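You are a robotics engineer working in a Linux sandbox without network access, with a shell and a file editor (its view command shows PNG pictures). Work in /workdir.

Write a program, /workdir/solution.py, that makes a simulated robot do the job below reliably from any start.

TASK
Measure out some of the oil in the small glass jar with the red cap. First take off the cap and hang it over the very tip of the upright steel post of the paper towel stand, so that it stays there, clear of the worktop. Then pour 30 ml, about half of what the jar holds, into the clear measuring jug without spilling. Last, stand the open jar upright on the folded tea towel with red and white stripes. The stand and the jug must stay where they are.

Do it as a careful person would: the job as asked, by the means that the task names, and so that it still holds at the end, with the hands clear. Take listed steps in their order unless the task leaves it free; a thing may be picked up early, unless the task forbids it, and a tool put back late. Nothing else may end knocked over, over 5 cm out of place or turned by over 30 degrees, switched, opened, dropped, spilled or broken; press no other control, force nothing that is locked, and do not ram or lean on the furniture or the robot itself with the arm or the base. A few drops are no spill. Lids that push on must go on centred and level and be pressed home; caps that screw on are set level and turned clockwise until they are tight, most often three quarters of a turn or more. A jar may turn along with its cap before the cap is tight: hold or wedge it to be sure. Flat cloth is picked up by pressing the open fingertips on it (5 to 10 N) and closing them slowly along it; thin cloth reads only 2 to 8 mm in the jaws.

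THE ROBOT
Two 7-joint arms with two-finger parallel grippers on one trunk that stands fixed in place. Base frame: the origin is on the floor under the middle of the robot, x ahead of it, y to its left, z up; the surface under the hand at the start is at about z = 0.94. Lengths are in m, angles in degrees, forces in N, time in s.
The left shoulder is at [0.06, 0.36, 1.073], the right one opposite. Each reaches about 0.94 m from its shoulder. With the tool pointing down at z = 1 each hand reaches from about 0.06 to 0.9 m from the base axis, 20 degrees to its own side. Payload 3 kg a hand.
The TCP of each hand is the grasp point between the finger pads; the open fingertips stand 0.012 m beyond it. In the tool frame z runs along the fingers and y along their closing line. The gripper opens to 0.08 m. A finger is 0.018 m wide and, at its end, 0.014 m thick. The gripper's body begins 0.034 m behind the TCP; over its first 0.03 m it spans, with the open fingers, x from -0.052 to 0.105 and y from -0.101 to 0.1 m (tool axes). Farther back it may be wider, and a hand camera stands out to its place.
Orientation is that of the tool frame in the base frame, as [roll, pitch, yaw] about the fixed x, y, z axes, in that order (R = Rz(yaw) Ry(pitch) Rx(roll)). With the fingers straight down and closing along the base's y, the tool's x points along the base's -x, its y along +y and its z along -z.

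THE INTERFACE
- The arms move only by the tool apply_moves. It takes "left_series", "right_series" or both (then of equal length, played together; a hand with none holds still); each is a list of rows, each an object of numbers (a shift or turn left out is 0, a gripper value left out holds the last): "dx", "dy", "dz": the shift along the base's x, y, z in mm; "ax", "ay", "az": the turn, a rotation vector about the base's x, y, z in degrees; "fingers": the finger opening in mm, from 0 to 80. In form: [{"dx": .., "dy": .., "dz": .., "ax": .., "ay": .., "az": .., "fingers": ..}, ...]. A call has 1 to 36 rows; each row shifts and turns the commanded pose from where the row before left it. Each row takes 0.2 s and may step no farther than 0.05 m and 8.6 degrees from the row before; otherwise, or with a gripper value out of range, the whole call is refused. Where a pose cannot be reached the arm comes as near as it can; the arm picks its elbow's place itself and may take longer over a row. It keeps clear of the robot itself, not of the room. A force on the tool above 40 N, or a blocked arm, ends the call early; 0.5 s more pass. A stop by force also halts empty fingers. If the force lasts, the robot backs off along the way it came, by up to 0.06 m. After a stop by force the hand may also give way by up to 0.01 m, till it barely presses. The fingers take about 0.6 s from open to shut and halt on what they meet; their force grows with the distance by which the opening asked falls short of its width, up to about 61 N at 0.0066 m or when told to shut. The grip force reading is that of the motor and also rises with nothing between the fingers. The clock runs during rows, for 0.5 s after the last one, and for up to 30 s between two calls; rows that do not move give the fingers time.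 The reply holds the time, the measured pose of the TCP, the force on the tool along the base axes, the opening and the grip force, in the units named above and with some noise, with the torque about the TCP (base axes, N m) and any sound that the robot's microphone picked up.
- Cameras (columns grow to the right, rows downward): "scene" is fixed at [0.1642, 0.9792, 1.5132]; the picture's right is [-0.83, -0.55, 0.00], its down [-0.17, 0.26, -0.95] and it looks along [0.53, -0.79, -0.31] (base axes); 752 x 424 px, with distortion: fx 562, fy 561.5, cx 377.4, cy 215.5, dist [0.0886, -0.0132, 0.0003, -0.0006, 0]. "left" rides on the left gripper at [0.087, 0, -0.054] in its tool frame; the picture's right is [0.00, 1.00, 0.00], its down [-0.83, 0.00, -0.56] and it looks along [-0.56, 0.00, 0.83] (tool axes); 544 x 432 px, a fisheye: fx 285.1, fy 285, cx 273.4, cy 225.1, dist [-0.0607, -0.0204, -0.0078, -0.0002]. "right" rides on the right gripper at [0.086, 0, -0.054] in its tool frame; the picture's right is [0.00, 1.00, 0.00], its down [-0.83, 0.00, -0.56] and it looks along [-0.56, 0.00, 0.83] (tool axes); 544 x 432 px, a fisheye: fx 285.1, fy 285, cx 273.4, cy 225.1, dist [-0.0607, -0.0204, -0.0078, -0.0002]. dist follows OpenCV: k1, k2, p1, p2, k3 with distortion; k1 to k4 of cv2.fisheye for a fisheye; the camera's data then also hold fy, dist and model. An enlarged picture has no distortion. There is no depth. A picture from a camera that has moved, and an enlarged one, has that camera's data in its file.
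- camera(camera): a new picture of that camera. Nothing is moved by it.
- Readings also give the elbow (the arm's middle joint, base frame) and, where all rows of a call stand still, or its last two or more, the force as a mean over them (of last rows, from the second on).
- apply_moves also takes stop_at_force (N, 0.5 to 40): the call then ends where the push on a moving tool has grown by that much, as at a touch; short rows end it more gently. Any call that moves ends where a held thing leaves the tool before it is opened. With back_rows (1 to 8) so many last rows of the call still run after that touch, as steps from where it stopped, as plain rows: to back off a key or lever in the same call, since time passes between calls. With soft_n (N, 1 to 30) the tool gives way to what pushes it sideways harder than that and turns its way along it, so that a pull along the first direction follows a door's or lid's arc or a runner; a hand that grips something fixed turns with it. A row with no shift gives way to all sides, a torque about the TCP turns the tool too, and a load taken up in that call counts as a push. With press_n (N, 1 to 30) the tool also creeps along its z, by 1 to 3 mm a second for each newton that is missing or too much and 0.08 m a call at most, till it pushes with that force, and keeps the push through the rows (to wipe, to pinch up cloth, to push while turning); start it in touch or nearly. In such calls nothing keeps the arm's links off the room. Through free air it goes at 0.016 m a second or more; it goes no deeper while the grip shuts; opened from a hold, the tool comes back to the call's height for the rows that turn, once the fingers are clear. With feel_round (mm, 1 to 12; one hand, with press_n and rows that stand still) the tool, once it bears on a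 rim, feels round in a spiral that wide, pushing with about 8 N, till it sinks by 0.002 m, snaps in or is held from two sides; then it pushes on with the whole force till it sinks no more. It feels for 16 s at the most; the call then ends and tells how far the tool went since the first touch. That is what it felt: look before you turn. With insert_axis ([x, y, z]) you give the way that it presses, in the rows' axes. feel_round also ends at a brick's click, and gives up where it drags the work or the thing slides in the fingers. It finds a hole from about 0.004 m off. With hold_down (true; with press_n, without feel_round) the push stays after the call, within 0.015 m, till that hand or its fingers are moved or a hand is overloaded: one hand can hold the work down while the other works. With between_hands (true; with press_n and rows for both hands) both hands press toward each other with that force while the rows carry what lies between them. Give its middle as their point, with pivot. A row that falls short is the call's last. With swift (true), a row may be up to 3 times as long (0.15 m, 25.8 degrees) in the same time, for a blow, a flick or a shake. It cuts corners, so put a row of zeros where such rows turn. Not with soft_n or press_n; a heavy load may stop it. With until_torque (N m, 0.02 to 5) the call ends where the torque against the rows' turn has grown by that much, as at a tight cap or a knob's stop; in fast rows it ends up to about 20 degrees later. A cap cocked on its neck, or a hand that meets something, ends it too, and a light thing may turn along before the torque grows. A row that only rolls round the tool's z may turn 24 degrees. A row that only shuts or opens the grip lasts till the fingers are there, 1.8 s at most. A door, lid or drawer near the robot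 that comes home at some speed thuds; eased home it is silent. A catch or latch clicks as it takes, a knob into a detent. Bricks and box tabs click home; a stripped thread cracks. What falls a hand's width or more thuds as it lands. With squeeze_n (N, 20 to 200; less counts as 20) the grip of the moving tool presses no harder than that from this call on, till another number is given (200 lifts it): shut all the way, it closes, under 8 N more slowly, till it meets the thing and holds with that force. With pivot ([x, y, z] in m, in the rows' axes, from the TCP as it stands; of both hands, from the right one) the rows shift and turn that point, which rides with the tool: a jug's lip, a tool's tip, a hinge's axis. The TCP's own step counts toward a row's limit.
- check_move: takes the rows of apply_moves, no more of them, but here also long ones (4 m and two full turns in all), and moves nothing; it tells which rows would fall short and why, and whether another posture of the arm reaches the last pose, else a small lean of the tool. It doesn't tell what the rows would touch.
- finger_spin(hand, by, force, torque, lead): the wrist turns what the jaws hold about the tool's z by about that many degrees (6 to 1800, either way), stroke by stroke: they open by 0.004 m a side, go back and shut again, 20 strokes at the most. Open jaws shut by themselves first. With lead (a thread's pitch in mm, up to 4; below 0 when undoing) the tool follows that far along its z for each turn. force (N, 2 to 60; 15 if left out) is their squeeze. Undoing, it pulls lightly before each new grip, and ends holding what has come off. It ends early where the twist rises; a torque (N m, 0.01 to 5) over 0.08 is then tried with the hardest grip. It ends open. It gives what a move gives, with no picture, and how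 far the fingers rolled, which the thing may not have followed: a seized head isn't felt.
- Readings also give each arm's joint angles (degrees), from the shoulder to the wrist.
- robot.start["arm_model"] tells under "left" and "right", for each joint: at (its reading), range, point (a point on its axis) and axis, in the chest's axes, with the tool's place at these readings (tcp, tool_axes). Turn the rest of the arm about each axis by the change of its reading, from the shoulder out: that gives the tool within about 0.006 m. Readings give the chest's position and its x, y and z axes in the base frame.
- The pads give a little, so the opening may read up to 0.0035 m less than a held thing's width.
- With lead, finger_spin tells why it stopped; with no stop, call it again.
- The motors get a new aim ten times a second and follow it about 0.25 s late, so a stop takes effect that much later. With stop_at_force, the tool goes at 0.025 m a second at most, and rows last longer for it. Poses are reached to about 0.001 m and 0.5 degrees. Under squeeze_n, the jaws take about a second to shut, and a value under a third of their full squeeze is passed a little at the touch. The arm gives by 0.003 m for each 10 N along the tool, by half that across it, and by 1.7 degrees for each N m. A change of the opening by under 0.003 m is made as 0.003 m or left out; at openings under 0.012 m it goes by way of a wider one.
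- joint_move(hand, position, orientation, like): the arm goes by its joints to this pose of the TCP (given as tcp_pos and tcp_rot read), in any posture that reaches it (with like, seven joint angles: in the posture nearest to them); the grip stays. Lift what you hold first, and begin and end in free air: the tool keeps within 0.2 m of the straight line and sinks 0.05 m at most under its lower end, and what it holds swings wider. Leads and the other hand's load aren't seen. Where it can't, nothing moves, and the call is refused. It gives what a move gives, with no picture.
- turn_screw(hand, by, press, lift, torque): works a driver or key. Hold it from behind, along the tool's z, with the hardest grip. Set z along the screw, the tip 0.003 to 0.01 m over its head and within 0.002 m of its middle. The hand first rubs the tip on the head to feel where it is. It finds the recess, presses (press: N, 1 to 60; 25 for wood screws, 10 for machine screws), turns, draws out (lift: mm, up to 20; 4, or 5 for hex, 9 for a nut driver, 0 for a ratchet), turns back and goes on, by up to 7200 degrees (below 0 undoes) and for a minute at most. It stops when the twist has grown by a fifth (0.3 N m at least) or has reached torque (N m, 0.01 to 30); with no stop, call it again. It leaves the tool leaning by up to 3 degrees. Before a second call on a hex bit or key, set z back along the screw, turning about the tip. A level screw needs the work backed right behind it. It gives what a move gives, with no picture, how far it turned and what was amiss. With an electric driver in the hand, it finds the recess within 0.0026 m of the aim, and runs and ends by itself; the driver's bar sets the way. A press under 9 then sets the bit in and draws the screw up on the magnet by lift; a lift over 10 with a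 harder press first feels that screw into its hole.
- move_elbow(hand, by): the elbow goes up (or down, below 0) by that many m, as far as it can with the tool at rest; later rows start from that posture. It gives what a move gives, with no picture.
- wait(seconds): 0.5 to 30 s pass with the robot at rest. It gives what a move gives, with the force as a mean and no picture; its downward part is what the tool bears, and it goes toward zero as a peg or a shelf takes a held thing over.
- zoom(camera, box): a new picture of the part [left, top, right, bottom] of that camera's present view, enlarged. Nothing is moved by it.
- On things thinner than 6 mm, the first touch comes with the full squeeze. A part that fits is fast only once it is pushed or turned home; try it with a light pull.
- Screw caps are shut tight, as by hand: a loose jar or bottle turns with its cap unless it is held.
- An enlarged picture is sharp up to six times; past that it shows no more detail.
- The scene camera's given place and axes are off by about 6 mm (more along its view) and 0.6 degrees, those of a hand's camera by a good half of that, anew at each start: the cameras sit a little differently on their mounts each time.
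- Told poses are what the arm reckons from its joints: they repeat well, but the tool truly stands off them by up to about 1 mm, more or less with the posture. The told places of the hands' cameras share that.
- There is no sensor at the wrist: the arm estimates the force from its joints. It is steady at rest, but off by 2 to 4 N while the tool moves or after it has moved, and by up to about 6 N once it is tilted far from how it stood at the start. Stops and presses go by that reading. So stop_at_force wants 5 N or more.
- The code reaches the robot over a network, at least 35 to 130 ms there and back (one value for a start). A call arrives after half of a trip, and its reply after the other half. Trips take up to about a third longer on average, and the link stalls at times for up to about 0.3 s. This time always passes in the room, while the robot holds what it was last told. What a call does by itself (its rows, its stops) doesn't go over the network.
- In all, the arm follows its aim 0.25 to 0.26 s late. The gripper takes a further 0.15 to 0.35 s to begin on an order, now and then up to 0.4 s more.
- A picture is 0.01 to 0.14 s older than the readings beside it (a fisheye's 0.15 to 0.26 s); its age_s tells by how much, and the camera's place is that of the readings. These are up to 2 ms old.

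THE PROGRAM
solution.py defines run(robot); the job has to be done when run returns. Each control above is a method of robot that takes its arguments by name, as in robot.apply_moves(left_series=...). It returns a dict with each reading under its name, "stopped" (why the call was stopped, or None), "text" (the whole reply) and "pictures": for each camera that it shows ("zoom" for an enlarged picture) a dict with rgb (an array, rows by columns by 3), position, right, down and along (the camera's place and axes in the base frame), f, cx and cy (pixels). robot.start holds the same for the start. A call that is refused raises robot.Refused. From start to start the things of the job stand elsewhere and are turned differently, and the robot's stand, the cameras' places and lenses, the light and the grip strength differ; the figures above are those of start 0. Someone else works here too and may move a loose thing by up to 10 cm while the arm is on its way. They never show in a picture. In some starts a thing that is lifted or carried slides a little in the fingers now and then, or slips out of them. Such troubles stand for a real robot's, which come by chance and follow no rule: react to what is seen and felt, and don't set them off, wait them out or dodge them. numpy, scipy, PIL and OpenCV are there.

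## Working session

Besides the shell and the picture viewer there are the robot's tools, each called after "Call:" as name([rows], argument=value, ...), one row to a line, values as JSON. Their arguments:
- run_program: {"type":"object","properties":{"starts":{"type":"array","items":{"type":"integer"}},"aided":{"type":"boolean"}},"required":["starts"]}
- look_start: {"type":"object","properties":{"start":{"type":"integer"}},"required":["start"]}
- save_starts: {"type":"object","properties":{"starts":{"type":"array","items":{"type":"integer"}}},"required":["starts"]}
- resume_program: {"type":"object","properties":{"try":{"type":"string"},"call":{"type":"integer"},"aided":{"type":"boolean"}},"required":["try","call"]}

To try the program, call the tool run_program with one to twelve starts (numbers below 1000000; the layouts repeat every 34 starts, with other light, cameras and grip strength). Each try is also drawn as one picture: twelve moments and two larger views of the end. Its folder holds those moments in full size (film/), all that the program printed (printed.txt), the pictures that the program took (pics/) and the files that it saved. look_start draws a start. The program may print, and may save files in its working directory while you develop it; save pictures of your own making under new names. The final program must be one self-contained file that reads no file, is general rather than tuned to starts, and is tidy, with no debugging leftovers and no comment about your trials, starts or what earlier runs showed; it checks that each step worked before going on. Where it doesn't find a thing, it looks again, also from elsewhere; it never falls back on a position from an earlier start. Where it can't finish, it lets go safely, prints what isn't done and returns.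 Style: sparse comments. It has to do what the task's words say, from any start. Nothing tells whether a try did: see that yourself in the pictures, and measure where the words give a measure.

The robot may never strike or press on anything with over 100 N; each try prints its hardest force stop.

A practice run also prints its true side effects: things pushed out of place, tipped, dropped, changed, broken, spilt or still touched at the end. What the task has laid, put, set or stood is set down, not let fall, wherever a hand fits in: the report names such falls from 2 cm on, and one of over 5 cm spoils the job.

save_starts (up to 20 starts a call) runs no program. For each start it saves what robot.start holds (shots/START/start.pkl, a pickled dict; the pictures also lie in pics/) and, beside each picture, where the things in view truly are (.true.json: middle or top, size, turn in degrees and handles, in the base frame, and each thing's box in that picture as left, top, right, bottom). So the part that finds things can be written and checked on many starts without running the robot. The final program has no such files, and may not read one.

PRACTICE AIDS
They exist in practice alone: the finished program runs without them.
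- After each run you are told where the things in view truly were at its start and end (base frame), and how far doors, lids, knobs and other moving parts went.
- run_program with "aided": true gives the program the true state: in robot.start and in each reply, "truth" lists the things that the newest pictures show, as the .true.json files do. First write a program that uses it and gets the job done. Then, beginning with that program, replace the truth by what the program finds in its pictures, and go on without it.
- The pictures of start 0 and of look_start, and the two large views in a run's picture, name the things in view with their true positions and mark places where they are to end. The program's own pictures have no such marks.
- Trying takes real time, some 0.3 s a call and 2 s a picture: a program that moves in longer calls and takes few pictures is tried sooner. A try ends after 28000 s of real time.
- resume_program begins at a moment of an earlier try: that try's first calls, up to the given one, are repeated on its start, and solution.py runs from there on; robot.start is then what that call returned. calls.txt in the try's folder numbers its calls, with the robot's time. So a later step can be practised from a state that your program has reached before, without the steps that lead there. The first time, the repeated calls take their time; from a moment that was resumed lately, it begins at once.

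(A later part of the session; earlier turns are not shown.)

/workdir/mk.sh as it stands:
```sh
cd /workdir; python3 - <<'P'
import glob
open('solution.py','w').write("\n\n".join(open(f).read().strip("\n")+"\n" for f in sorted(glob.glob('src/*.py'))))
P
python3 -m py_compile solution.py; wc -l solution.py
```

```bash
cd /workdir; cat src/e_rig.py src/g_eyes.py src/h_hands.py
```

```text
# ---------------------------------------------------------------- driving

ROW_KEYS = ("dx", "dy", "dz", "ax", "ay", "az")


class Rig(Planner):
    """The robot itself, with the poses it was last told."""

    def __init__(self, robot):
        super().__init__(robot.start)
        self.robot, self.reading, self.at_rest = robot, robot.start, True
        self.told = {hand: self.pose(hand) for hand in OTHER}
        self.missed = {}
        self.upright = {hand: None for hand in OTHER}
        self.lens = {hand: robot.start["pictures"][hand] for hand in OTHER}
        self.lens_pose = dict(self.told)
        self.lens_shift = {hand: np.zeros(3) for hand in OTHER}

    def call(self, name, **arguments):
        try:
            reply = getattr(self.robot, name)(**arguments)
        except self.robot.Refused as refusal:
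            raise Trouble(f"{name} was refused: {refusal}")
        if "left_tcp_pos" in reply:
            self.reading = reply
            for hand in OTHER:
                self.q[hand] = np.radians(reply[hand + "_joint angles"])
                self.missed[hand] = gap(self.told[hand], self.pose(hand))
                if self.missed[hand][0] > 0.0014 or self.missed[hand][1] > 1:
                    self.told[hand] = self.pose(hand)
        self.at_rest = name in ("wait", "camera", "zoom")
        return reply

    def pose(self, hand):
        angles = self.reading[hand + "_tcp_rot"]
        return np.array(self.reading[hand + "_tcp_pos"]), Rotation.from_euler("xyz", angles, True).as_matrix()

    def width(self, hand):
        return self.reading[hand + "_grip_width"]

    def play(self, hand, poses, **options):
        """One row to each pose. Tells why the rows were stopped, if they were."""
        for first in range(0, len(poses), 36):
            rows = []
            for pose in poses[first:first + 36]:
                last, self.told[hand] = self.told[hand], pose
                twist = Rotation.from_matrix(pose[1] @ last[1].T).as_rotvec()
                rows.append(dict(zip(ROW_KEYS, map(float, np.r_[1000 * (pose[0] - last[0]), np.degrees(twist)]))))
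            stopped = self.call("apply_moves", **{hand + "_series": rows}, **options)["stopped"]
            if stopped or self.missed[hand][0] > 0.008 or self.missed[hand][1] > 5:
                self.told[hand] = self.pose(hand)
                return stopped or "the pose was not reached"
        return None

    def slide(self, hand, pose, step=0.02, swing=6, **options):
        """An eased straight move that must get through."""
        distance, angle = gap(self.told[hand], pose)
        ticks = np.linspace(0, 1, int(1.5 * max(distance / step, angle / swing)) + 2)[1:]
        stopped = self.play(hand, [between(self.told[hand], pose, t * t * (3 - 2 * t)) for t in ticks], **options)
        if stopped:
            raise Trouble(f"the {hand} hand was stopped: {stopped}")

    def feel(self, hand, shift, force, step=0.002):
        """A slow straight move. Tells whether it met that force."""
        place, axes = self.told[hand]
        ticks = np.linspace(0, 1, int(np.linalg.norm(shift) / step) + 2)[1:]
        return self.play(hand, [(place + t * shift, axes) for t in ticks], stop_at_force=force) is not None

    def grip(self, hand, millimetres, squeeze=200):
        self.call("apply_moves", **{hand + "_series": [{"fingers": millimetres}, {}, {}, {}]}, squeeze_n=squeeze)
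        return self.width(hand)

    def travel(self, hand, goal):
        """Go to a posture by short moves of the joints. False if the arm took another on the way."""
        if np.abs(goal - self.q[hand]).max() < 0.03:
            return True
        route = self.route(hand, goal, self.upright[hand])
        if route is None:
            raise Trouble(f"no free way for the {hand} arm")
        for last, via in zip([self.q[hand]] + route, route):
            for q in np.linspace(last, via, int(np.abs(via - last).max() / 0.9) + 2)[1:]:
                place, axes = self.told[hand] = tuple(x[0] for x in self.arms[hand].pose(q))
                with warnings.catch_warnings():
                    warnings.simplefilter("ignore")
                    angles = Rotation.from_matrix(axes).as_euler("xyz", degrees=True)
                stopped = self.call("joint_move", hand=hand, position=place.tolist(), orientation=angles.tolist(),
                                    like=np.degrees(q).tolist())["stopped"]
                if stopped:
                    raise Trouble(f"the {hand} arm was stopped: {stopped}")
                if np.abs(self.q[hand] - q).max() > 0.2:
                    return False
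        return True

    def reach(self, hand, options, meeting=()):
        """Go to the first pose of the best (penalty, poses) option and return its poses."""
        for _ in range(4):
            best = self.choose(hand, options, meeting) or self.choose(hand, options, meeting, seeds=90)
            if best is None:
                break
            if self.travel(hand, best[2]):
                poses = options[best[1]][1]
                if np.any(np.array(gap(self.told[hand], poses[0])) > (0.001, 0.5)):
                    self.slide(hand, poses[0])
                return poses
        raise Trouble(f"the {hand} hand cannot reach its work")

    def view(self, hand):
        """The hand camera as it stands now, with the pixels of its first picture."""
        (place, axes), (first_place, first_axes) = self.pose(hand), self.lens_pose[hand]
        view = dict(self.lens[hand])
        for key in ("right", "down", "along"):
            view[key] = axes @ first_axes.T @ view[key]
        view["position"] = place + axes @ first_axes.T @ (view["position"] - first_place)
        return view

    def look(self, hand, at=None, size=0.0):
        """A picture from a hand, enlarged to show a ball of that size if one is given."""
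        if not self.at_rest:
            self.call("wait", seconds=0.5)
        if at is None:
            picture = self.call("camera", camera=hand)["pictures"][hand]
        else:
            view = self.view(hand)
            height, width = view["rgb"].shape[:2]
            half = np.clip(view["f"] * size / 2 / np.linalg.norm(at - view["position"]), 45, height / 2 - 1)
            u, v = np.clip(project(view, at), half, [width - half, height - half])
            box = [int(u - half), int(v - half), int(u + half), int(v + half)]
            picture = self.call("zoom", camera=hand, box=box)["pictures"]["zoom"]
        return self.framed(hand, picture)

    def framed(self, hand, picture):
        """The picture with its camera's true place, and the balls of the robot that may hide things in it."""
        balls = [self.balls(side, self.q[side]) for side in OTHER]
        return dict(picture, position=picture["position"] + self.pose(hand)[1] @ self.lens_shift[hand],
                    balls=(np.vstack([at[0] for at, _ in balls]), np.hstack([radii for _, radii in balls])))
# ---------------------------------------------------------------- looking

LENS = np.array([0.087, 0, -0.054])
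LOOKOUT_HEIGHT = 1.38
INWARD = {"left": -90, "right": 90}
MOVED = 0.02


class Eyes(Rig):
    """Knows where the things stand, and looks at them again before they are used."""

    def facing(self, hand, place):
        return azimuth_of(place - self.arms[hand].shoulder)

    def upright_turns(self, hand, axis):
        """(penalty, axes) for the turns of the hand that have this tool direction upright."""
        axes = righting(self.told[hand][1] @ axis) @ self.told[hand][1]
        return [(abs(swing) / 200, turn(UP, swing) @ axes) for swing in range(-180, 180, 30)]

    def park(self, hand):
        """Draw a hand back to its own side."""
        place = self.arms[hand].shoulder + [0.36, 0, 0.3] - 0.03 * heading(INWARD[hand])
        turns = [(abs(swing) / 60, tool_axes(INWARD[hand] / 3 + swing, 60)) for swing in (0, -30, 30)]
        if self.upright[hand] is not None:
            turns = self.upright_turns(hand, self.upright[hand])
        self.reach(hand, [(penalty, [(place, axes)]) for penalty, axes in turns])

    def look_over(self, hand, target, swing=0):
        """A wide picture of the target from high above the things. The jar is never tipped for it."""
        if self.upright[hand] is not None:
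            self.park(hand)
            picture = self.look_over(OTHER[hand], target, swing)
            self.park(OTHER[hand])
            return picture
        options = []
        for elevation, aside in itertools.product((65, 50, 80, 38), (0, -20, 20, -45, 45)):
            azimuth = self.facing(hand, target) + swing + aside
            sight, axes = tool_axes(azimuth, elevation)[:, 2], tool_axes(azimuth, min(90, elevation + 25))
            eye = target + sight * (LOOKOUT_HEIGHT - target[2]) / sight[2]
            options.append((abs(elevation - 65) / 20 + abs(aside) / 30, [(eye - axes @ LENS, axes)]))
        self.reach(hand, options)
        return self.look(hand)

    def search(self, name, finder, least, pictures, hand, near):
        """What the finder makes of the pictures; more are taken from other places until it is sure."""
        for aside, swing in ((0, 0), (0, 40), (0, -40), (0.25, 0), (-0.25, 0), (None, None)):
            for shown in (pictures, pictures[-1:])[:len(pictures)]:
                found, fit = finder(shown)
                if fit >= least:
                    return found
            if aside is not None:
                pictures.append(self.look_over(hand, np.array([near[0], near[1] + aside, WORKTOP + 0.06]), swing))
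        raise Missing(f"the {name} was not found")

    def free_places(self):
        """Where the jar or its cap may be: not on the towel, whose stripes are as red as the cap."""
        places = worktop_places(self.island, 0, 0.004)
        places[np.linalg.norm((places - self.tip)[:, :2], axis=1) < DISC[0], 2] += DISC_HEIGHT
        return places[(np.abs((places - self.towel) @ self.towel_axes)[:, :2] > TOWEL_HALF).any(1)]

    def find_jar(self, pictures, hand, near):
        middle, axis = self.search("jar", lambda p: find_cap(p, self.free_places(), "jar"), 0.55,
                                   pictures, hand, near)
        self.jar_axis = axis if axis[2] > 0.5 else find_lie(pictures[-1], middle, axis)
        self.cap = middle + SHUT_CAP[2] / 2 * self.jar_axis
        self.columns["jar"] = [(*(self.cap - depth * self.jar_axis)[:2], 0.025, middle[2] + 0.012)
                               for depth in (0.03, 0.055, 0.085)]

    def find_post(self, pictures, hand, near):
        self.tip = self.search("stand", lambda p: find_stand(p, self.island), 0.6, pictures, hand, near)
        self.columns["post"] = [(*self.tip[:2], 0.016, self.tip[2])]
        self.loop = None

    def jug_places(self):
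        places = worktop_places(self.island, JUG_HEIGHT, 0.004)
        return places[np.linalg.norm((places - self.tip)[:, :2], axis=1) > 0.11]

    def find_jug(self, pictures, hand, near):
        self.jug = self.search("jug", lambda p: find_jug(p, self.jug_places()), 0.1, pictures, hand, near)
        self.columns["jug"] = [(*self.jug[:2], 0.066, self.jug[2])] + [
            (*(self.jug + 0.082 * way)[:2], 0.022, self.jug[2] - 0.01) for way in find_handle(pictures[-1], self.jug)]

    def find_towel(self, pictures, hand, near):
        self.towel, self.towel_axes = self.search("towel", lambda p: find_towel(p, self.island), 0.55,
                                                  pictures, hand, near)

    def survey(self):
        pictures = [self.framed(hand, self.robot.start["pictures"][hand]) for hand in OTHER]
        self.island = self.search("worktop", find_island, 0.45, pictures, "left", [0.55, 0.15])
        middle = self.island[0] + self.island[1] @ [0.3, 0, 0]
        self.find_post(pictures, "left", middle)
        jug, _ = find_jug(pictures, self.jug_places())
        pictures.append(self.look_over("left", jug - 0.07 * UP))
        self.find_jug(pictures, "left", middle)
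        self.find_towel(pictures, "left", middle)
        self.find_jar(pictures, "right", middle)

    def see_cap(self, hand, guess, shape, spans, least=0.55, earlier=None):
        """The cap's top, from a close view and any earlier ones, to which the new one is added."""
        pictures = [] if earlier is None else earlier
        pictures.append(self.look(hand, guess - 0.01 * UP, 0.1))
        top, fit = fit_cap(pictures, guess, shape, np.array(spans))
        return top if fit >= least else None

    def centre_cap(self, hand, second):
        """Two views, a quarter turn apart, give both the cap's place and the camera's place on the hand."""
        first, tops = self.told[hand], []
        for pose in (first, second):
            if pose is second:
                self.slide(hand, pose)
            tops.append(self.see_cap(hand, self.cap, SHUT_CAP, 0.024 * np.eye(3), 0.7))
            if tops[-1] is None:
                return False
        terms = np.vstack([np.c_[axes, -LEVEL.T] for _, axes in (first, second)])
        found = np.linalg.lstsq(terms, np.ravel(self.cap[2] * UP - np.array(tops)), rcond=None)[0]
        if np.linalg.norm(self.lens_shift[hand] + found[:3]) > 0.028:
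            return False
        self.lens_shift[hand] += found[:3]
        self.cap = np.r_[found[3:], self.cap[2]]
        return True

    def see_post(self, hand, poses):
        """Close views of the tip from these poses. False if it is not where it was."""
        pictures = []
        for pose in poses:
            self.slide(hand, pose)
            pictures.append(self.look(hand, self.tip - 0.025 * UP, 0.1))
        tip, loop, fit = fit_post(pictures, self.tip)
        if fit > 0.6:
            self.tip, self.loop = tip, loop
        return fit > 0.6

    def cap_hangs(self, hand):
        picture = self.look(hand, self.tip - 0.01 * UP, 0.1)
        patch = spread(self.tip - 0.008 * UP, np.array([0.012 * sideways(picture, self.tip), 0.008 * UP]), 0.001)
        return np.nan_to_num(sample(picture, patch[None], redness(picture))).mean() > 0.5

    def jug_stayed(self, hand):
        jug, margin = find_jug([self.look(hand)], spread(self.jug, 0.13 * LEVEL, 0.003))
        return margin > 0.1 and np.linalg.norm(jug - self.jug) < MOVED

    def towel_stayed(self, hand):
        (middle, _), fit = find_towel([self.look(hand)], self.island)
        return fit > 0.25 and np.linalg.norm(middle - self.towel) < 1.5 * MOVED
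# ---------------------------------------------------------------- holding

Load = collections.namedtuple("Load", "name base axis")     # the middle of its underside, in the tool frame
SIZES = {"jar": (CAP_TOP, JAR_RADIUS), "cap": (CAP_HEIGHT, CAP_RADIUS)}
EMPTY = 0.025       # jaws narrower than this hold nothing
GENTLE = 30


class Hands(Eyes):
    """Knows what each hand holds."""

    def __init__(self, robot):
        super().__init__(robot)
        self.held = {}
        self.last_seen = None

    def call(self, name, **arguments):
        """Every call also checks that the loads are still there."""
        reply = super().call(name, **arguments)
        if "left the tool" in (reply.get("stopped") or ""):
            super().call("wait", seconds=2)
        lost = {hand: load.name for hand, load in self.held.items() if self.width(hand) < EMPTY}
        for hand in lost:
            self.forget(hand)
            self.last_seen = self.pose(hand)[0]
        if lost:
            raise Trouble(f"the {min(lost.values())} slipped out of the fingers")
        return reply

    def hold(self, hand, name, base, axis=UP):
        (place, axes), (length, radius) = self.told[hand], SIZES[name]
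        centred = [1, 0, 1] if name == "cap" else 1
        load = self.held[hand] = Load(name, (base - place) @ axes * centred, axis @ axes)
        self.load[hand] = np.array([[*(load.base + share * length * load.axis), radius + 0.003]
                                    for share in (0.2, 0.5, 0.8)])
        self.upright[hand] = load.axis if name == "jar" and axis[2] > 0.5 else None

    def forget(self, hand):
        self.held.pop(hand, None)
        self.load[hand], self.upright[hand] = np.zeros((0, 4)), None

    def base(self, hand):
        place, axes = self.told[hand]
        return place + axes @ self.held[hand].base

    def grip_height(self, hand):
        return -self.held[hand].base @ self.held[hand].axis

    def holds(self, hand, radius):
        return abs(self.width(hand) + 0.001 - 2 * radius) < 0.004

    def shut_on(self, hand, radius, squeeze=200):
        self.grip(hand, 0, squeeze)
        return self.holds(hand, radius)

    def let_go(self, hand, millimetres=80):
        self.forget(hand)
        self.grip(hand, millimetres)

    def shift(self, hand, by, **options):
        place, axes = self.told[hand]
        self.slide(hand, (place + by, axes), **options)

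    def back_off(self, hand, length=0.09):
        self.shift(hand, -length * self.told[hand][1][:, 2])

    def approach(self, hand, place):
        """Come to a place along the fingers, watching for anything in the way."""
        axes = self.told[hand][1]
        self.slide(hand, (place - 0.04 * axes[:, 2], axes))
        if self.feel(hand, 0.04 * axes[:, 2], 10, step=0.004):
            self.back_off(hand, 0.04)
            return False
        return True

    def touch_down(self, hand, pose):
        """Lower the load until it is borne, which is expected at this pose."""
        place, axes = pose
        self.slide(hand, (place + 0.03 * UP, axes))
        for force in (6, 9):
            if not self.feel(hand, (place[2] - 0.016 - self.told[hand][0][2]) * UP, force):
                self.slide(hand, (place + 0.06 * UP, axes))
                raise Trouble(f"the {self.held[hand].name} did not come to rest")
            if self.told[hand][0][2] < place[2] + 0.006:
                return

    def lower_onto(self, hand, spot, turns, meeting):
        """Bring the load down on a spot, in the best of the (penalty, axes) turns."""
        load, options = self.held[hand], []
        length, radius = SIZES[load.name]
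        for penalty, axes in turns:
            x, y, z = axes @ load.axis
            middle = spot + (length / 2 * abs(z) + radius * np.hypot(x, y)) * UP
            place = middle - axes @ (load.base + length / 2 * load.axis)
            options.append((penalty, [(place + 0.07 * UP, axes), (place, axes), (place - 0.06 * axes[:, 2], axes)]))
        self.touch_down(hand, self.reach(hand, options, meeting)[1])

    def set_down(self, hand, spot, turns):
        name = self.held[hand].name
        self.lower_onto(hand, spot, turns, ("worktop",))
        self.let_go(hand)
        self.columns[name] = [(*spot[:2], 0.025, spot[2] + SIZES[name][0])]
        self.back_off(hand, 0.06)

    def take_fallen(self, hand, name, middle, axis, grips):
        """Lift a fallen thing by the best (penalty, shift from the cap's middle, axes) grip."""
        options = [(penalty, [(middle + by - 0.08 * axes[:, 2], axes), (middle + by, axes),
                              (middle + by + 0.08 * UP, axes)]) for penalty, by, axes in grips]
        place, _ = self.reach(hand, options, ("jar", "worktop"))[1]
        places = self.free_places()
        places = places[np.linalg.norm((places - middle)[:, :2], axis=1) < 0.025]
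        (seen, _), fit = find_cap([self.look(hand, middle, 0.14)], places, name, reach=0.002)
        if (fit < 0.5 or not self.approach(hand, place + (seen - middle) * [1, 1, 0])
                or self.grip(hand, 0, GENTLE if name == "cap" else 200) < EMPTY):
            raise Trouble(f"the fallen {name} could not be gripped")
        self.hold(hand, name, seen - CAP_ON[name][1] * axis, axis)
        self.columns.pop(name, None)
        self.shift(hand, 0.08 * UP, step=0.01)

    def draw_back(self):
        """Open the hands that hold nothing and take them out of the way."""
        for hand in [hand for hand in OTHER if hand not in self.held]:
            with contextlib.suppress(Trouble):
                self.grip(hand, 80)
                self.back_off(hand, 0.05)
            with contextlib.suppress(Trouble):
                self.park(hand)
```

```bash
cd /workdir; cat src/f_find.py
```

```text
# ---------------------------------------------------------------- finding things

JAR_RADIUS, JAR_HEIGHT, NECK_RADIUS, OIL_RADIUS = 0.023, 0.103, 0.0163, 0.0207
RING_RADIUS, RING_HEIGHT, BAND_HEIGHT, LABEL_HALF = 0.018, 0.0855, 0.0605, 70
CAP_RADIUS, CAP_HEIGHT, CAP_TOP, LOOSE_CAP_TOP = 0.0195, 0.018, 0.106, 0.110
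POST_HEIGHT, LOOP_RADIUS, WIRE_RADIUS, DISC_HEIGHT = 0.314, 0.012, 0.003, 0.007
JUG_HEIGHT, TOWEL_HEIGHT, TOWEL_HALF = 0.145, 0.014, np.array([0.083, 0.108])
# Upright shapes, placed by the middle of their top: top radius, bottom radius, height.
LOOSE_CAP = (CAP_RADIUS, CAP_RADIUS, CAP_HEIGHT)
SHUT_CAP = (CAP_RADIUS, CAP_RADIUS, 0.022)
DISC = (0.075, 0.075, 0.004)
JUG = (0.059, 0.044, JUG_HEIGHT)
JUG_FLOOR = (0.042, 0.042, 0.002)
OIL = (OIL_RADIUS, OIL_RADIUS, 0.064)
# The cap on the jar and by itself: its shape, and the height of its middle when standing and when lying.
CAP_ON = {"jar": (SHUT_CAP, CAP_TOP - 0.011, JAR_RADIUS), "cap": (LOOSE_CAP, CAP_HEIGHT / 2, CAP_RADIUS)}
# The edge of the dark worktop, from its front corner.
WORKTOP_EDGE = np.array([[0, -0.6], [0, 0], [0.235, 0.35], [0.745, 0.35], [0.93, 0.13]])
LEVEL = np.eye(3)[:2]


def channels(picture):
    return np.moveaxis(cv2.GaussianBlur(picture["rgb"].astype(np.float32), (0, 0), 0.7), -1, 0)


def redness(picture):
    r, g, b = channels(picture)
    return np.clip(((r - g - 1.5 * np.maximum(g - b, 0)) / (r + g + 15) - 0.05) / 0.3, 0, 1)


def warmth(picture):
    r, _, b = channels(picture)
    return np.clip(((r - b) / (r + b + 20) - 0.15) / 0.2, 0, 1)


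def yellowness(picture):
    _, g, b = channels(picture)
    return np.clip((g - b) / (g + b + 10), 0, 0.45)


def brightness(picture):
    return np.log(channels(picture).mean(0) + 8)


def sideways(picture, place):
    return unit(np.cross(UP, picture["position"] - place))


def spread(centre, spans, step):
    """A grid of places that reaches from the centre as far as each span, either way."""
    ticks = [np.linspace(-1, 1, 2 * round(np.linalg.norm(span) / step) + 1) for span in spans]
    return centre + np.stack(np.meshgrid(*ticks), -1).reshape(-1, len(spans)) @ spans


def scores_of(score, places):
    return np.concatenate([score(part) for part in np.array_split(places, len(places) // 2000 + 1)])


def best_of(score, places):
    scores = scores_of(score, places)
    return places[scores.argmax()], scores.max()


def polish(score, start, moves):
    """The values near the start that score best, among those that the moves lead to."""
    simplex = np.vstack([np.zeros(len(moves)), np.eye(len(moves))])
    found = optimize.minimize(lambda v: -score((start + v @ moves)[None])[0], simplex[0], method="Nelder-Mead",
                              options={"initial_simplex": simplex, "xatol": 0.02, "fatol": 1e-3})
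    return start + found.x @ moves, -found.fun


def locate(score, guess, spans, step):
    return polish(score, best_of(score, spread(guess, spans, step))[0], step * unit(spans))


def outline(eye, tops, shape, count=40):
    """Points on the outline of a shape seen from the eye, their outward directions and their weights."""
    top_radius, low_radius, height = shape
    sight = eye - tops[:, None]
    spokes = heading(np.arange(count) * 360 / count)
    slope = (top_radius - low_radius) / height
    front = (sight * spokes).sum(-1) - top_radius > slope * sight[..., 2]
    along = np.cross(UP, spokes) * 2 * np.pi / count
    level = np.hypot(sight[..., 0], sight[..., 1])
    grazing = np.arccos(np.clip((top_radius + slope * sight[..., 2]) / (level + 1e-9), -1, 1))
    angles = np.arctan2(sight[..., 1], sight[..., 0]) + grazing * np.repeat([-1, 1], 8)
    sides = heading(np.degrees(angles))
    depth = np.tile(np.arange(0.5, 8), 2)[:, None] * height / 8
    parts = [(top_radius * spokes, top_radius * along, spokes + UP, front != (sight[..., 2] > 0)),
             (low_radius * spokes - height * UP, low_radius * along, spokes - UP, front != (sight[..., 2] < -height)),
             ((top_radius - slope * depth) * sides - depth * UP, UP * height / 8, sides, grazing > 0 * angles)]
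    points, runs, outward = (np.hstack([np.broadcast_to(part[i], part[3].shape + (3,)) for part in parts])
                             for i in range(3))
    across = np.cross(runs, unit(sight - points))
    length = np.linalg.norm(across, axis=-1) + 1e-12
    across *= (np.sign((across * outward).sum(-1)) / length)[..., None]
    return tops[:, None] + points, across, length * np.hstack([part[3] for part in parts])


def contrast(views, tops, shape, reach, limit=1.0, axis=UP):
    """How much more the images hold inside the shape's outline than outside it, for each top."""
    total, weights, upright = 0, 0, righting(axis)
    for picture, image in views:
        points, across, weight = outline(upright @ picture["position"], tops @ upright.T, shape)
        points, across = points @ upright, across @ upright
        step = sample(picture, points - reach * across, image) - sample(picture, points + reach * across, image)
        weight = weight / weight.sum(1, keepdims=True)
        total = total + (weight * np.nan_to_num(np.clip(step / limit, -1, 1))).sum(1)
        weights = weights + (weight * np.where(np.isnan(step), 0.4, 1)).sum(1)
    return total / weights


def find_island(pictures):
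    """The worktop's front corner and axes, from its warm wooden edge."""
    points, normals = [], []
    for a, b in zip(WORKTOP_EDGE, WORKTOP_EDGE[1:]):
        for share in np.arange(0.01, np.linalg.norm(b - a), 0.02):
            points.append([*(a + share * unit(b - a)), 0])
            normals.append(np.cross(UP, [*unit(b - a), 0]))
    views = [(picture, warmth(picture)) for picture in pictures]

    def score(places, yaw, reach):
        total = 0
        for (picture, image), side in itertools.product(views, (1, -1)):
            edge = places[:, None] + (points + side * reach * np.array(normals)) @ turn(UP, yaw).T
            total = total + side * np.nan_to_num(sample(picture, edge, image), nan=0.5).mean(1)
        return total / len(views)

    places = spread([0.3, 0, WORKTOP], [[0.4], [0.6]] * LEVEL, 0.02)
    (corner, _), yaw = max(((best_of(lambda p: score(p, yaw, 0.018), places), yaw) for yaw in range(-60, 61, 3)),
                           key=lambda found: found[0][1])
    found, fit = polish(lambda v: score(v[:, :3], v[0, 3], 0.008), np.r_[corner, yaw],
                        np.diag([0.01, 0.01, 0, 1])[[0, 1, 3]])
    return (found[:3] * [1, 1, 0], turn(UP, found[3])), fit


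def on_worktop(island, places):
    x, y = np.moveaxis((places - island[0]) @ island[1], -1, 0)[:2]
    return (x > -0.02) & (x < 0.85) & (y > -0.47) & (y < 0.37) & (y < 1.49 * x + 0.03) & ((x < 0.51) | (y > 0.09))


def worktop_places(island, height, step):
    places = spread(island[0] + island[1] @ [0.4, 0, WORKTOP + height], 0.6 * LEVEL, step)
    return places[on_worktop(island, places)]


def find_cap(pictures, places, name, reach=0.005):
    """The middle and axis of the cap, on the jar or by itself, standing or lying at one of the places."""
    shape, *heights = CAP_ON[name]
    views = [(picture, unhidden(picture, redness(picture))) for picture in pictures]

    def score(middles, axis, reach):
        return contrast(views, middles + axis * shape[2] / 2, shape, reach, axis=axis)

    found = []
    for axis in [UP, *heading(np.arange(0, 180, 30))]:
        middles = places + heights[axis is not UP] * UP
        red = sum(np.nan_to_num(sample(picture, middles[:, None], image)[:, 0]) for picture, image in views)
        middle, _ = best_of(lambda p: score(p, axis, 1.8 * reach), middles[np.argsort(-red)[:1500]])
        pose, fit = polish(lambda v: score(v[:, :3], turn(UP, v[0, 3]) @ axis, reach), np.r_[middle, 0],
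                           np.diag([0.003, 0.003, 0, 8])[[0, 1, 3]])
        found.append(((pose[:3], turn(UP, pose[3]) @ axis), fit))
    return max(found, key=lambda item: item[1])


def find_lie(picture, middle, axis):
    """The direction from the foot of the lying jar to its cap, from the edges of the oil."""
    views = [(picture, unhidden(picture, yellowness(picture)))]
    ways = heading(azimuth_of(axis) + np.ravel(np.arange(-24, 25, 2) + [[0], [180]]))
    return max(ways, key=lambda way: contrast(views, middle[None] - 0.025 * way, OIL, 0.003, 0.15, way)[0])


def find_stand(pictures, island):
    """The tip of the post, from the bright disc that it stands on."""
    views = [(picture, unhidden(picture, brightness(picture))) for picture in pictures]
    top, _ = best_of(lambda p: contrast(views, p, DISC, 0.007, 0.3), worktop_places(island, DISC_HEIGHT, 0.006))
    top, fit = polish(lambda p: contrast(views, p, DISC, 0.004, 0.5), top, 0.003 * LEVEL)
    return top + (POST_HEIGHT - DISC_HEIGHT) * UP, fit


def find_jug(pictures, places):
    """The middle of the clear jug's rim, and by how much that place beats all others."""
    views = [(picture, unhidden(picture, brightness(picture))) for picture in pictures]
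    spokes = heading(np.arange(0, 360, 10))

    def score(tops):
        total = contrast(views, tops, JUG, 0.004, 0.12) + contrast(views, tops - 0.14 * UP, JUG_FLOOR, 0.004, 0.12)
        for picture, image in views:
            inside, rim, outside = (sample(picture, tops[:, None] + r * spokes, image) for r in (0.053, 0.058, 0.063))
            line = np.clip([rim - (inside + outside) / 2, rim - np.maximum(outside, inside - 0.1)], -0.13, 0.13)
            total += np.nan_to_num(line).sum(0).mean(1) / 0.13 / len(views)
        return total / 4

    scores = scores_of(score, places)
    top, fit = polish(score, places[scores.argmax()], 0.002 * LEVEL)
    return top, fit - scores[np.linalg.norm(places - top, axis=1) > 0.04].max()


def find_handle(picture, jug):
    """The directions in which the handle may stand out from the jug: one if it shows clearly."""
    ways = heading(np.arange(0, 360, 4))[:, None]
    bar = jug - 0.018 * UP + np.linspace(0.068, 0.09, 8)[:, None] * ways
    image = unhidden(picture, brightness(picture))
    lanes = [sample(picture, bar + r * np.cross(UP, ways), image) for r in (-0.005, 0, 0.005, -0.017, 0.017)]
    ridge = np.nan_to_num(np.clip((np.min(lanes[:3], 0) - np.max(lanes[3:], 0)) / 0.25, -1, 1), nan=0.5).mean(1)
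    return ways[ridge > 0.7 * ridge.max(), 0] if ridge.max() > 0.5 else ways[::6, 0]


def find_towel(pictures, island):
    """The middle of the striped towel's top and its axes, and the share of it that shows."""
    step = 0.004
    grid = level_grid(island[0] + island[1] @ [0.4, 0, 0], 0.56, step, WORKTOP + 0.003)
    red = np.ma.masked_invalid([sample(p, grid, unhidden(p, redness(p))) for p in pictures]).max(0)
    cloth = cv2.morphologyEx(red.filled(0) * on_worktop(island, grid), cv2.MORPH_CLOSE, np.ones((9, 9)))
    votes = np.where(red.mask, 0, 2 * np.minimum(1.5 * cloth, 1) - 1)
    found = []
    for yaw in range(0, 180, 4):
        inside = (np.abs(level_grid([0, 0], 0.14, step, 0) @ turn(UP, yaw))[..., :2] < TOWEL_HALF).all(-1)
        fit = cv2.GaussianBlur(cv2.filter2D(votes, -1, inside / inside.sum()), (0, 0), 2)
        found.append((fit.max(), yaw, grid.reshape(-1, 3)[fit.argmax()]))
    fit, yaw, middle = max(found, key=lambda item: item[0])
    return (np.r_[middle[:2], WORKTOP + TOWEL_HEIGHT], turn(UP, yaw)), fit


def fit_cap(pictures, guess, shape, spans):
    """The cap's top within the spans about the guess, and how well it shows."""
    views = [(picture, cv2.morphologyEx(redness(picture), cv2.MORPH_CLOSE, np.ones((5, 11)))) for picture in pictures]
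    return locate(lambda p: (contrast(views, p, shape, 0.0008) + contrast(views, p, shape, 0.0025)) / 2,
                  guess, spans, 0.0015)


def fit_ring(picture, foot):
    """Where the red ring under the neck puts the open jar's foot, and how well it shows."""
    red = cv2.GaussianBlur(redness(picture), (0, 0), 1)
    spokes, side = heading(np.arange(0, 360, 10)), sideways(picture, foot)
    across = unit(np.cross(np.cross(UP, spokes), picture["position"] - foot - RING_HEIGHT * UP))
    weight = 1.5 + spokes @ np.cross(side, UP)

    def score(feet):
        ring = feet[:, None] + RING_HEIGHT * UP + RING_RADIUS * spokes
        on, inside, outside = (np.nan_to_num(sample(picture, ring + r * across, red)) for r in (0, -0.0026, 0.0026))
        return (on - (inside + outside) / 2 - np.minimum(inside, outside) / 2) @ weight / weight.sum()

    return locate(score, foot, np.array([0.012 * side, 0.03 * UP]), 0.0005)


def fit_label(picture, foot):
    """Which way the label faces, where the red band along its top puts the jar's foot, and how much of it shows."""
    angles, facing = np.arange(-60, 61, 5), azimuth_of(picture["position"] - foot)
    feet = spread(foot, np.array([0.008 * sideways(picture, foot), 0.014 * UP]), 0.0005)
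    red = redness(picture)
    white = np.clip(channels(picture).min(0) / np.quantile(picture["rgb"], 0.6), 0, 1)

    def along(image, height):
        points = feet[:, None] + (BAND_HEIGHT + height) * UP + JAR_RADIUS * heading(facing + angles)
        return np.nan_to_num(sample(picture, points, image))

    band = ((along(red, -0.0015) + along(red, 0.0015)) / 2 * (1 - along(red, 0.0038) / 2)
            * along(white, -0.0038) * (1 - along(red, -0.0038)))
    turns = np.arange(-180, 180, 5)
    covered = np.abs((angles - turns[:, None] + 180) % 360 - 180) < LABEL_HALF
    scores = (band - 0.35) * np.cos(np.radians(angles)) @ covered.T
    best = scores.max(1).argmax()
    if scores.max() < 0.7:
        return facing + 180, foot, 0.0
    likely = turns[scores[best] > scores.max() - 1e-6]
    return facing + azimuth_of(heading(likely).sum(0)), feet[best], band[best].mean()


def fit_level(picture, foot, low, high):
    """The height of the oil above the jar's foot, seen from a little below, and how well it shows."""
    heights = np.arange(low - 0.004, high + 0.004, 0.0001)
    spokes = heading(azimuth_of(picture["position"] - foot) + np.arange(-45, 46, 2))
    points = foot + heights[:, None, None] * UP + OIL_RADIUS * spokes
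    yellow = np.nan_to_num(sample(picture, points, yellowness(picture)))
    below, above = (ndimage.uniform_filter1d(yellow, 21, 0, origin=origin) for origin in (10, -10))
    step = np.quantile(below - above, 0.6, axis=1)[40:-40]
    return heights[40 + step.argmax()], step.max()


def fit_post(pictures, guess):
    """The tip of the post, a loop of six-sided wire, the azimuth of its plane, and how well its edges show."""
    bend = np.radians(np.r_[np.zeros(7), np.arange(15, 180, 25), np.full(7, 180)])[:, None, None]
    drop = np.r_[np.arange(7), np.zeros(7), np.arange(7)[::-1]][:, None, None] * 0.007 + LOOP_RADIUS + WIRE_RADIUS
    round_wire = np.radians(np.arange(0, 360, 30))[:, None]
    ridge = np.arange(12) % 2 == 0
    images = [np.log(np.dstack(channels(picture)) + 12) for picture in pictures]

    def score(tips, yaw):
        radial, normal = np.cos(bend) * heading(yaw) + np.sin(bend) * UP, heading(yaw + 90)
        outward, run = np.cos(round_wire) * radial + np.sin(round_wire) * normal, np.cross(normal, radial)
        middle = LOOP_RADIUS * radial - drop * UP
        points = middle + WIRE_RADIUS * outward * np.where(ridge, 1, 0.87)[:, None]
        behind, total = points - middle[::-1], 0
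        for picture, image in zip(pictures, images):
            sight = unit(picture["position"] - guess)
            across = np.broadcast_to(unit(np.cross(run, sight)), points.shape)
            facing = (outward * np.cross(across, run)).sum(-1)
            shown = (behind @ sight > -2 * WIRE_RADIUS) | (np.abs(behind @ np.cross(UP, sight)) > 0.8 * WIRE_RADIUS)
            for used, weight in ((shown & ridge & (facing > -0.5), 1), (shown & ~ridge & (facing > 0.5), -0.5)):
                one, two = (sample(picture, tips[:, None] + points[used] + r * across[used], image)
                            for r in (-0.0004, 0.0004))
                total = total + weight * np.tanh(np.nan_to_num(np.abs(one - two).mean(-1)) / 0.25).mean(1)
        return total / len(pictures)

    tips = spread(guess, 0.015 * LEVEL, 0.0007)
    (tip, _), yaw = max(((best_of(lambda p: score(p, yaw), tips), yaw) for yaw in range(0, 180, 4)),
                        key=lambda found: found[0][1])
    found, fit = polish(lambda v: score(v[:, :3], v[0, 3]), np.r_[tip, yaw], np.diag([0.0005] * 3 + [2]))
    return found[:3], found[3], fit
```

```bash
cd /workdir; sh mk.sh; cat fake2.py | head -120; cat ff.sh; (time timeout 500 python3 fake2.py cap 1 0 1 2 3 4 5 6 7) 2>&1 | tail -30
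```

```text
1707 solution.py
exec(open('fake.py').read().split("if __name__")[0])
import io,contextlib
class RJob(FJob):
    def grip(s,hand,mm,squeeze=200):
        if mm==0 and sys._getframe(1).f_code.co_name=='take_fallen': s.robot.want=.038
        return super().grip(hand,mm,squeeze)
    def set_down(s,hand,spot,turns):
        ax=s.held[hand].axis; super().set_down(hand,spot,turns); a=s.told[hand][1]@ax
        s.state['pose']=(spot+.095*UP,UP) if a[2]>.5 else (spot+.023*UP+.042*a,a); s.trace.append('SET%.0f'%a[2])
    def take_fallen(s,hand,name,middle,axis,grips):
        super().take_fallen(hand,name,middle,axis,grips); s.trace.append('TOOK h%.3f p%.0f'%(s.grip_height(hand),np.degrees(np.arcsin(-s.told[hand][1][2,2]))))
    def take_cap(s,pitch):
        if s.state.get('gone'):
            s.state['gone']=False; return False
        return super().take_cap(pitch)
    def touch_down(s,hand,pose):
        s.slide(hand,pose)
        if s.held[hand].name=='cap':
            if s.state.pop('inverted',False): return
            s.shift(hand,-.011*UP)
kind=sys.argv[1]
for n in map(int,sys.argv[3:]):
  for k in range(int(sys.argv[2])):
    r=Fake(n); j=RJob(r); j.trace=[]; mock(n,j,0); j.prepare(); g=globals(); rnd=np.random.default_rng(n*100+k)
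    pl=j.free_places(); centre=j.home if kind=='jar' else j.tip-.08*heading(j.facing(j.capper,j.tip))
    pl=pl[np.linalg.norm((pl-centre)[:,:2],axis=1)<(.18 if kind=='jar' else .3)]
    while True:
        p=pl[rnd.integers(len(pl))]; way=heading(rnd.uniform(0,360)); pts=p-np.outer([0,.04,.08] if kind=='jar' else [0],way)
        if np.linalg.norm((pts-j.jug)[:,:2],axis=1).min()>.07 and np.linalg.norm((pts-j.tip)[:,:2],axis=1).min()>(.09 if kind=='jar' else .035) and on_worktop(j.island,pts).all() and p[2]<.95: break
    standing=kind=='cap' and rnd.random()<.7
    j.state={'pose':(p+.009*UP,UP) if standing else (p+.023*UP,way)}; g['find_cap']=lambda *a,**k:(j.state['pose'],1); g['find_lie']=lambda p,m,a:a
    j.last_seen=p; j.trace=[]; t0=time.time()
    try:
        if kind=='jar': del j.columns['jar']; j.park(j.capper); j.pick_jar()
        else:
            j.last_seen=None; pose=j.state['pose']; j.open_jar(); j.last_seen=p; j.trace=[]; j.state.update(gone=True,inverted=k%2==1); j.hang()
        res='ok'
    except Trouble as e: res='FAIL '+str(e)
    print(n,k,j.capper,res,p.round(2)[:2],'up' if standing else '%.0f'%azimuth_of(way),'jug%.2f post%.2f'%(np.linalg.norm((p-j.jug)[:2]),np.linalg.norm((p-j.tip)[:2])),'cpu %.0f'%(time.time()-t0),' '.join(j.trace),flush=True)
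export OMP_NUM_THREADS=1
timeout 550 python3 fake.py $(seq 0 16) > /tmp/f1.txt 2>&1 &
timeout 550 python3 fake.py $(seq 17 33) > /tmp/f2.txt 2>&1; wait
cat /tmp/f1.txt /tmp/f2.txt > /tmp/f.txt
0 0 right FAIL the right hand cannot reach its work [0.78 0.  ] up jug0.36 post0.22 cpu 7 TROUBLE[None] park:0.5/158 park:0.3/184 look_ov:1.0/86 take_fa:- take_fa:-
1 0 right ok [0.51 0.05] up jug0.21 post0.21 cpu 5 TROUBLE[None] park:0.5/158 park:0.3/183 look_ov:0.2/190 take_fa:-0.8/45 TOOK h0.017 p90 park:0.3/156 show_ja:0.2/170 lower_o:0.5/50 take_ca:0.1/93 take_ca:0.4/64 hang_ca:1.8/12 across0.33
2 0 right FAIL the right hand cannot reach its work [ 0.5  -0.45] up jug0.58 post0.35 cpu 7 TROUBLE[None] park:0.5/158 park:0.3/183 look_ov:0.2/176 take_fa:- take_fa:-
3 0 right FAIL the right hand cannot reach its work [ 0.85 -0.35] up jug0.57 post0.28 cpu 7 TROUBLE[None] park:0.4/157 park:0.3/183 look_ov:0.9/192 take_fa:- take_fa:-
4 0 right FAIL the right hand cannot reach its work [ 0.67 -0.06] -140 jug0.21 post0.13 cpu 5 TROUBLE[None] park:0.5/158 park:0.3/182 look_ov:0.3/84 take_fa:- take_fa:-
5 0 right ok [0.35 0.04] up jug0.27 post0.32 cpu 6 TROUBLE[None] park:0.5/158 park:0.3/182 look_ov:0.2/109 take_fa:-0.8/46 TOOK h0.017 p90 park:0.3/157 show_ja:0.2/155 lower_o:0.5/50 take_ca:0.1/93 take_ca:0.4/64 hang_ca:1.9/12 hang_ca:2.9/12 across0.73
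6 0 left FAIL the left hand cannot reach its work [0.79 0.36] 2 jug0.54 post0.22 cpu 4 TROUBLE[None] park:0.5/156 park:0.3/183 look_ov:0.5/113 take_fa:- take_fa:-
7 0 right FAIL the right hand cannot reach its work [ 0.9  -0.32] 92 jug0.47 post0.10 cpu 5 TROUBLE[None] park:0.5/157 park:0.3/183 look_ov:1.0/166 take_fa:- take_fa:-

real	0m52.962s
user	0m52.117s
sys	0m0.158s
```

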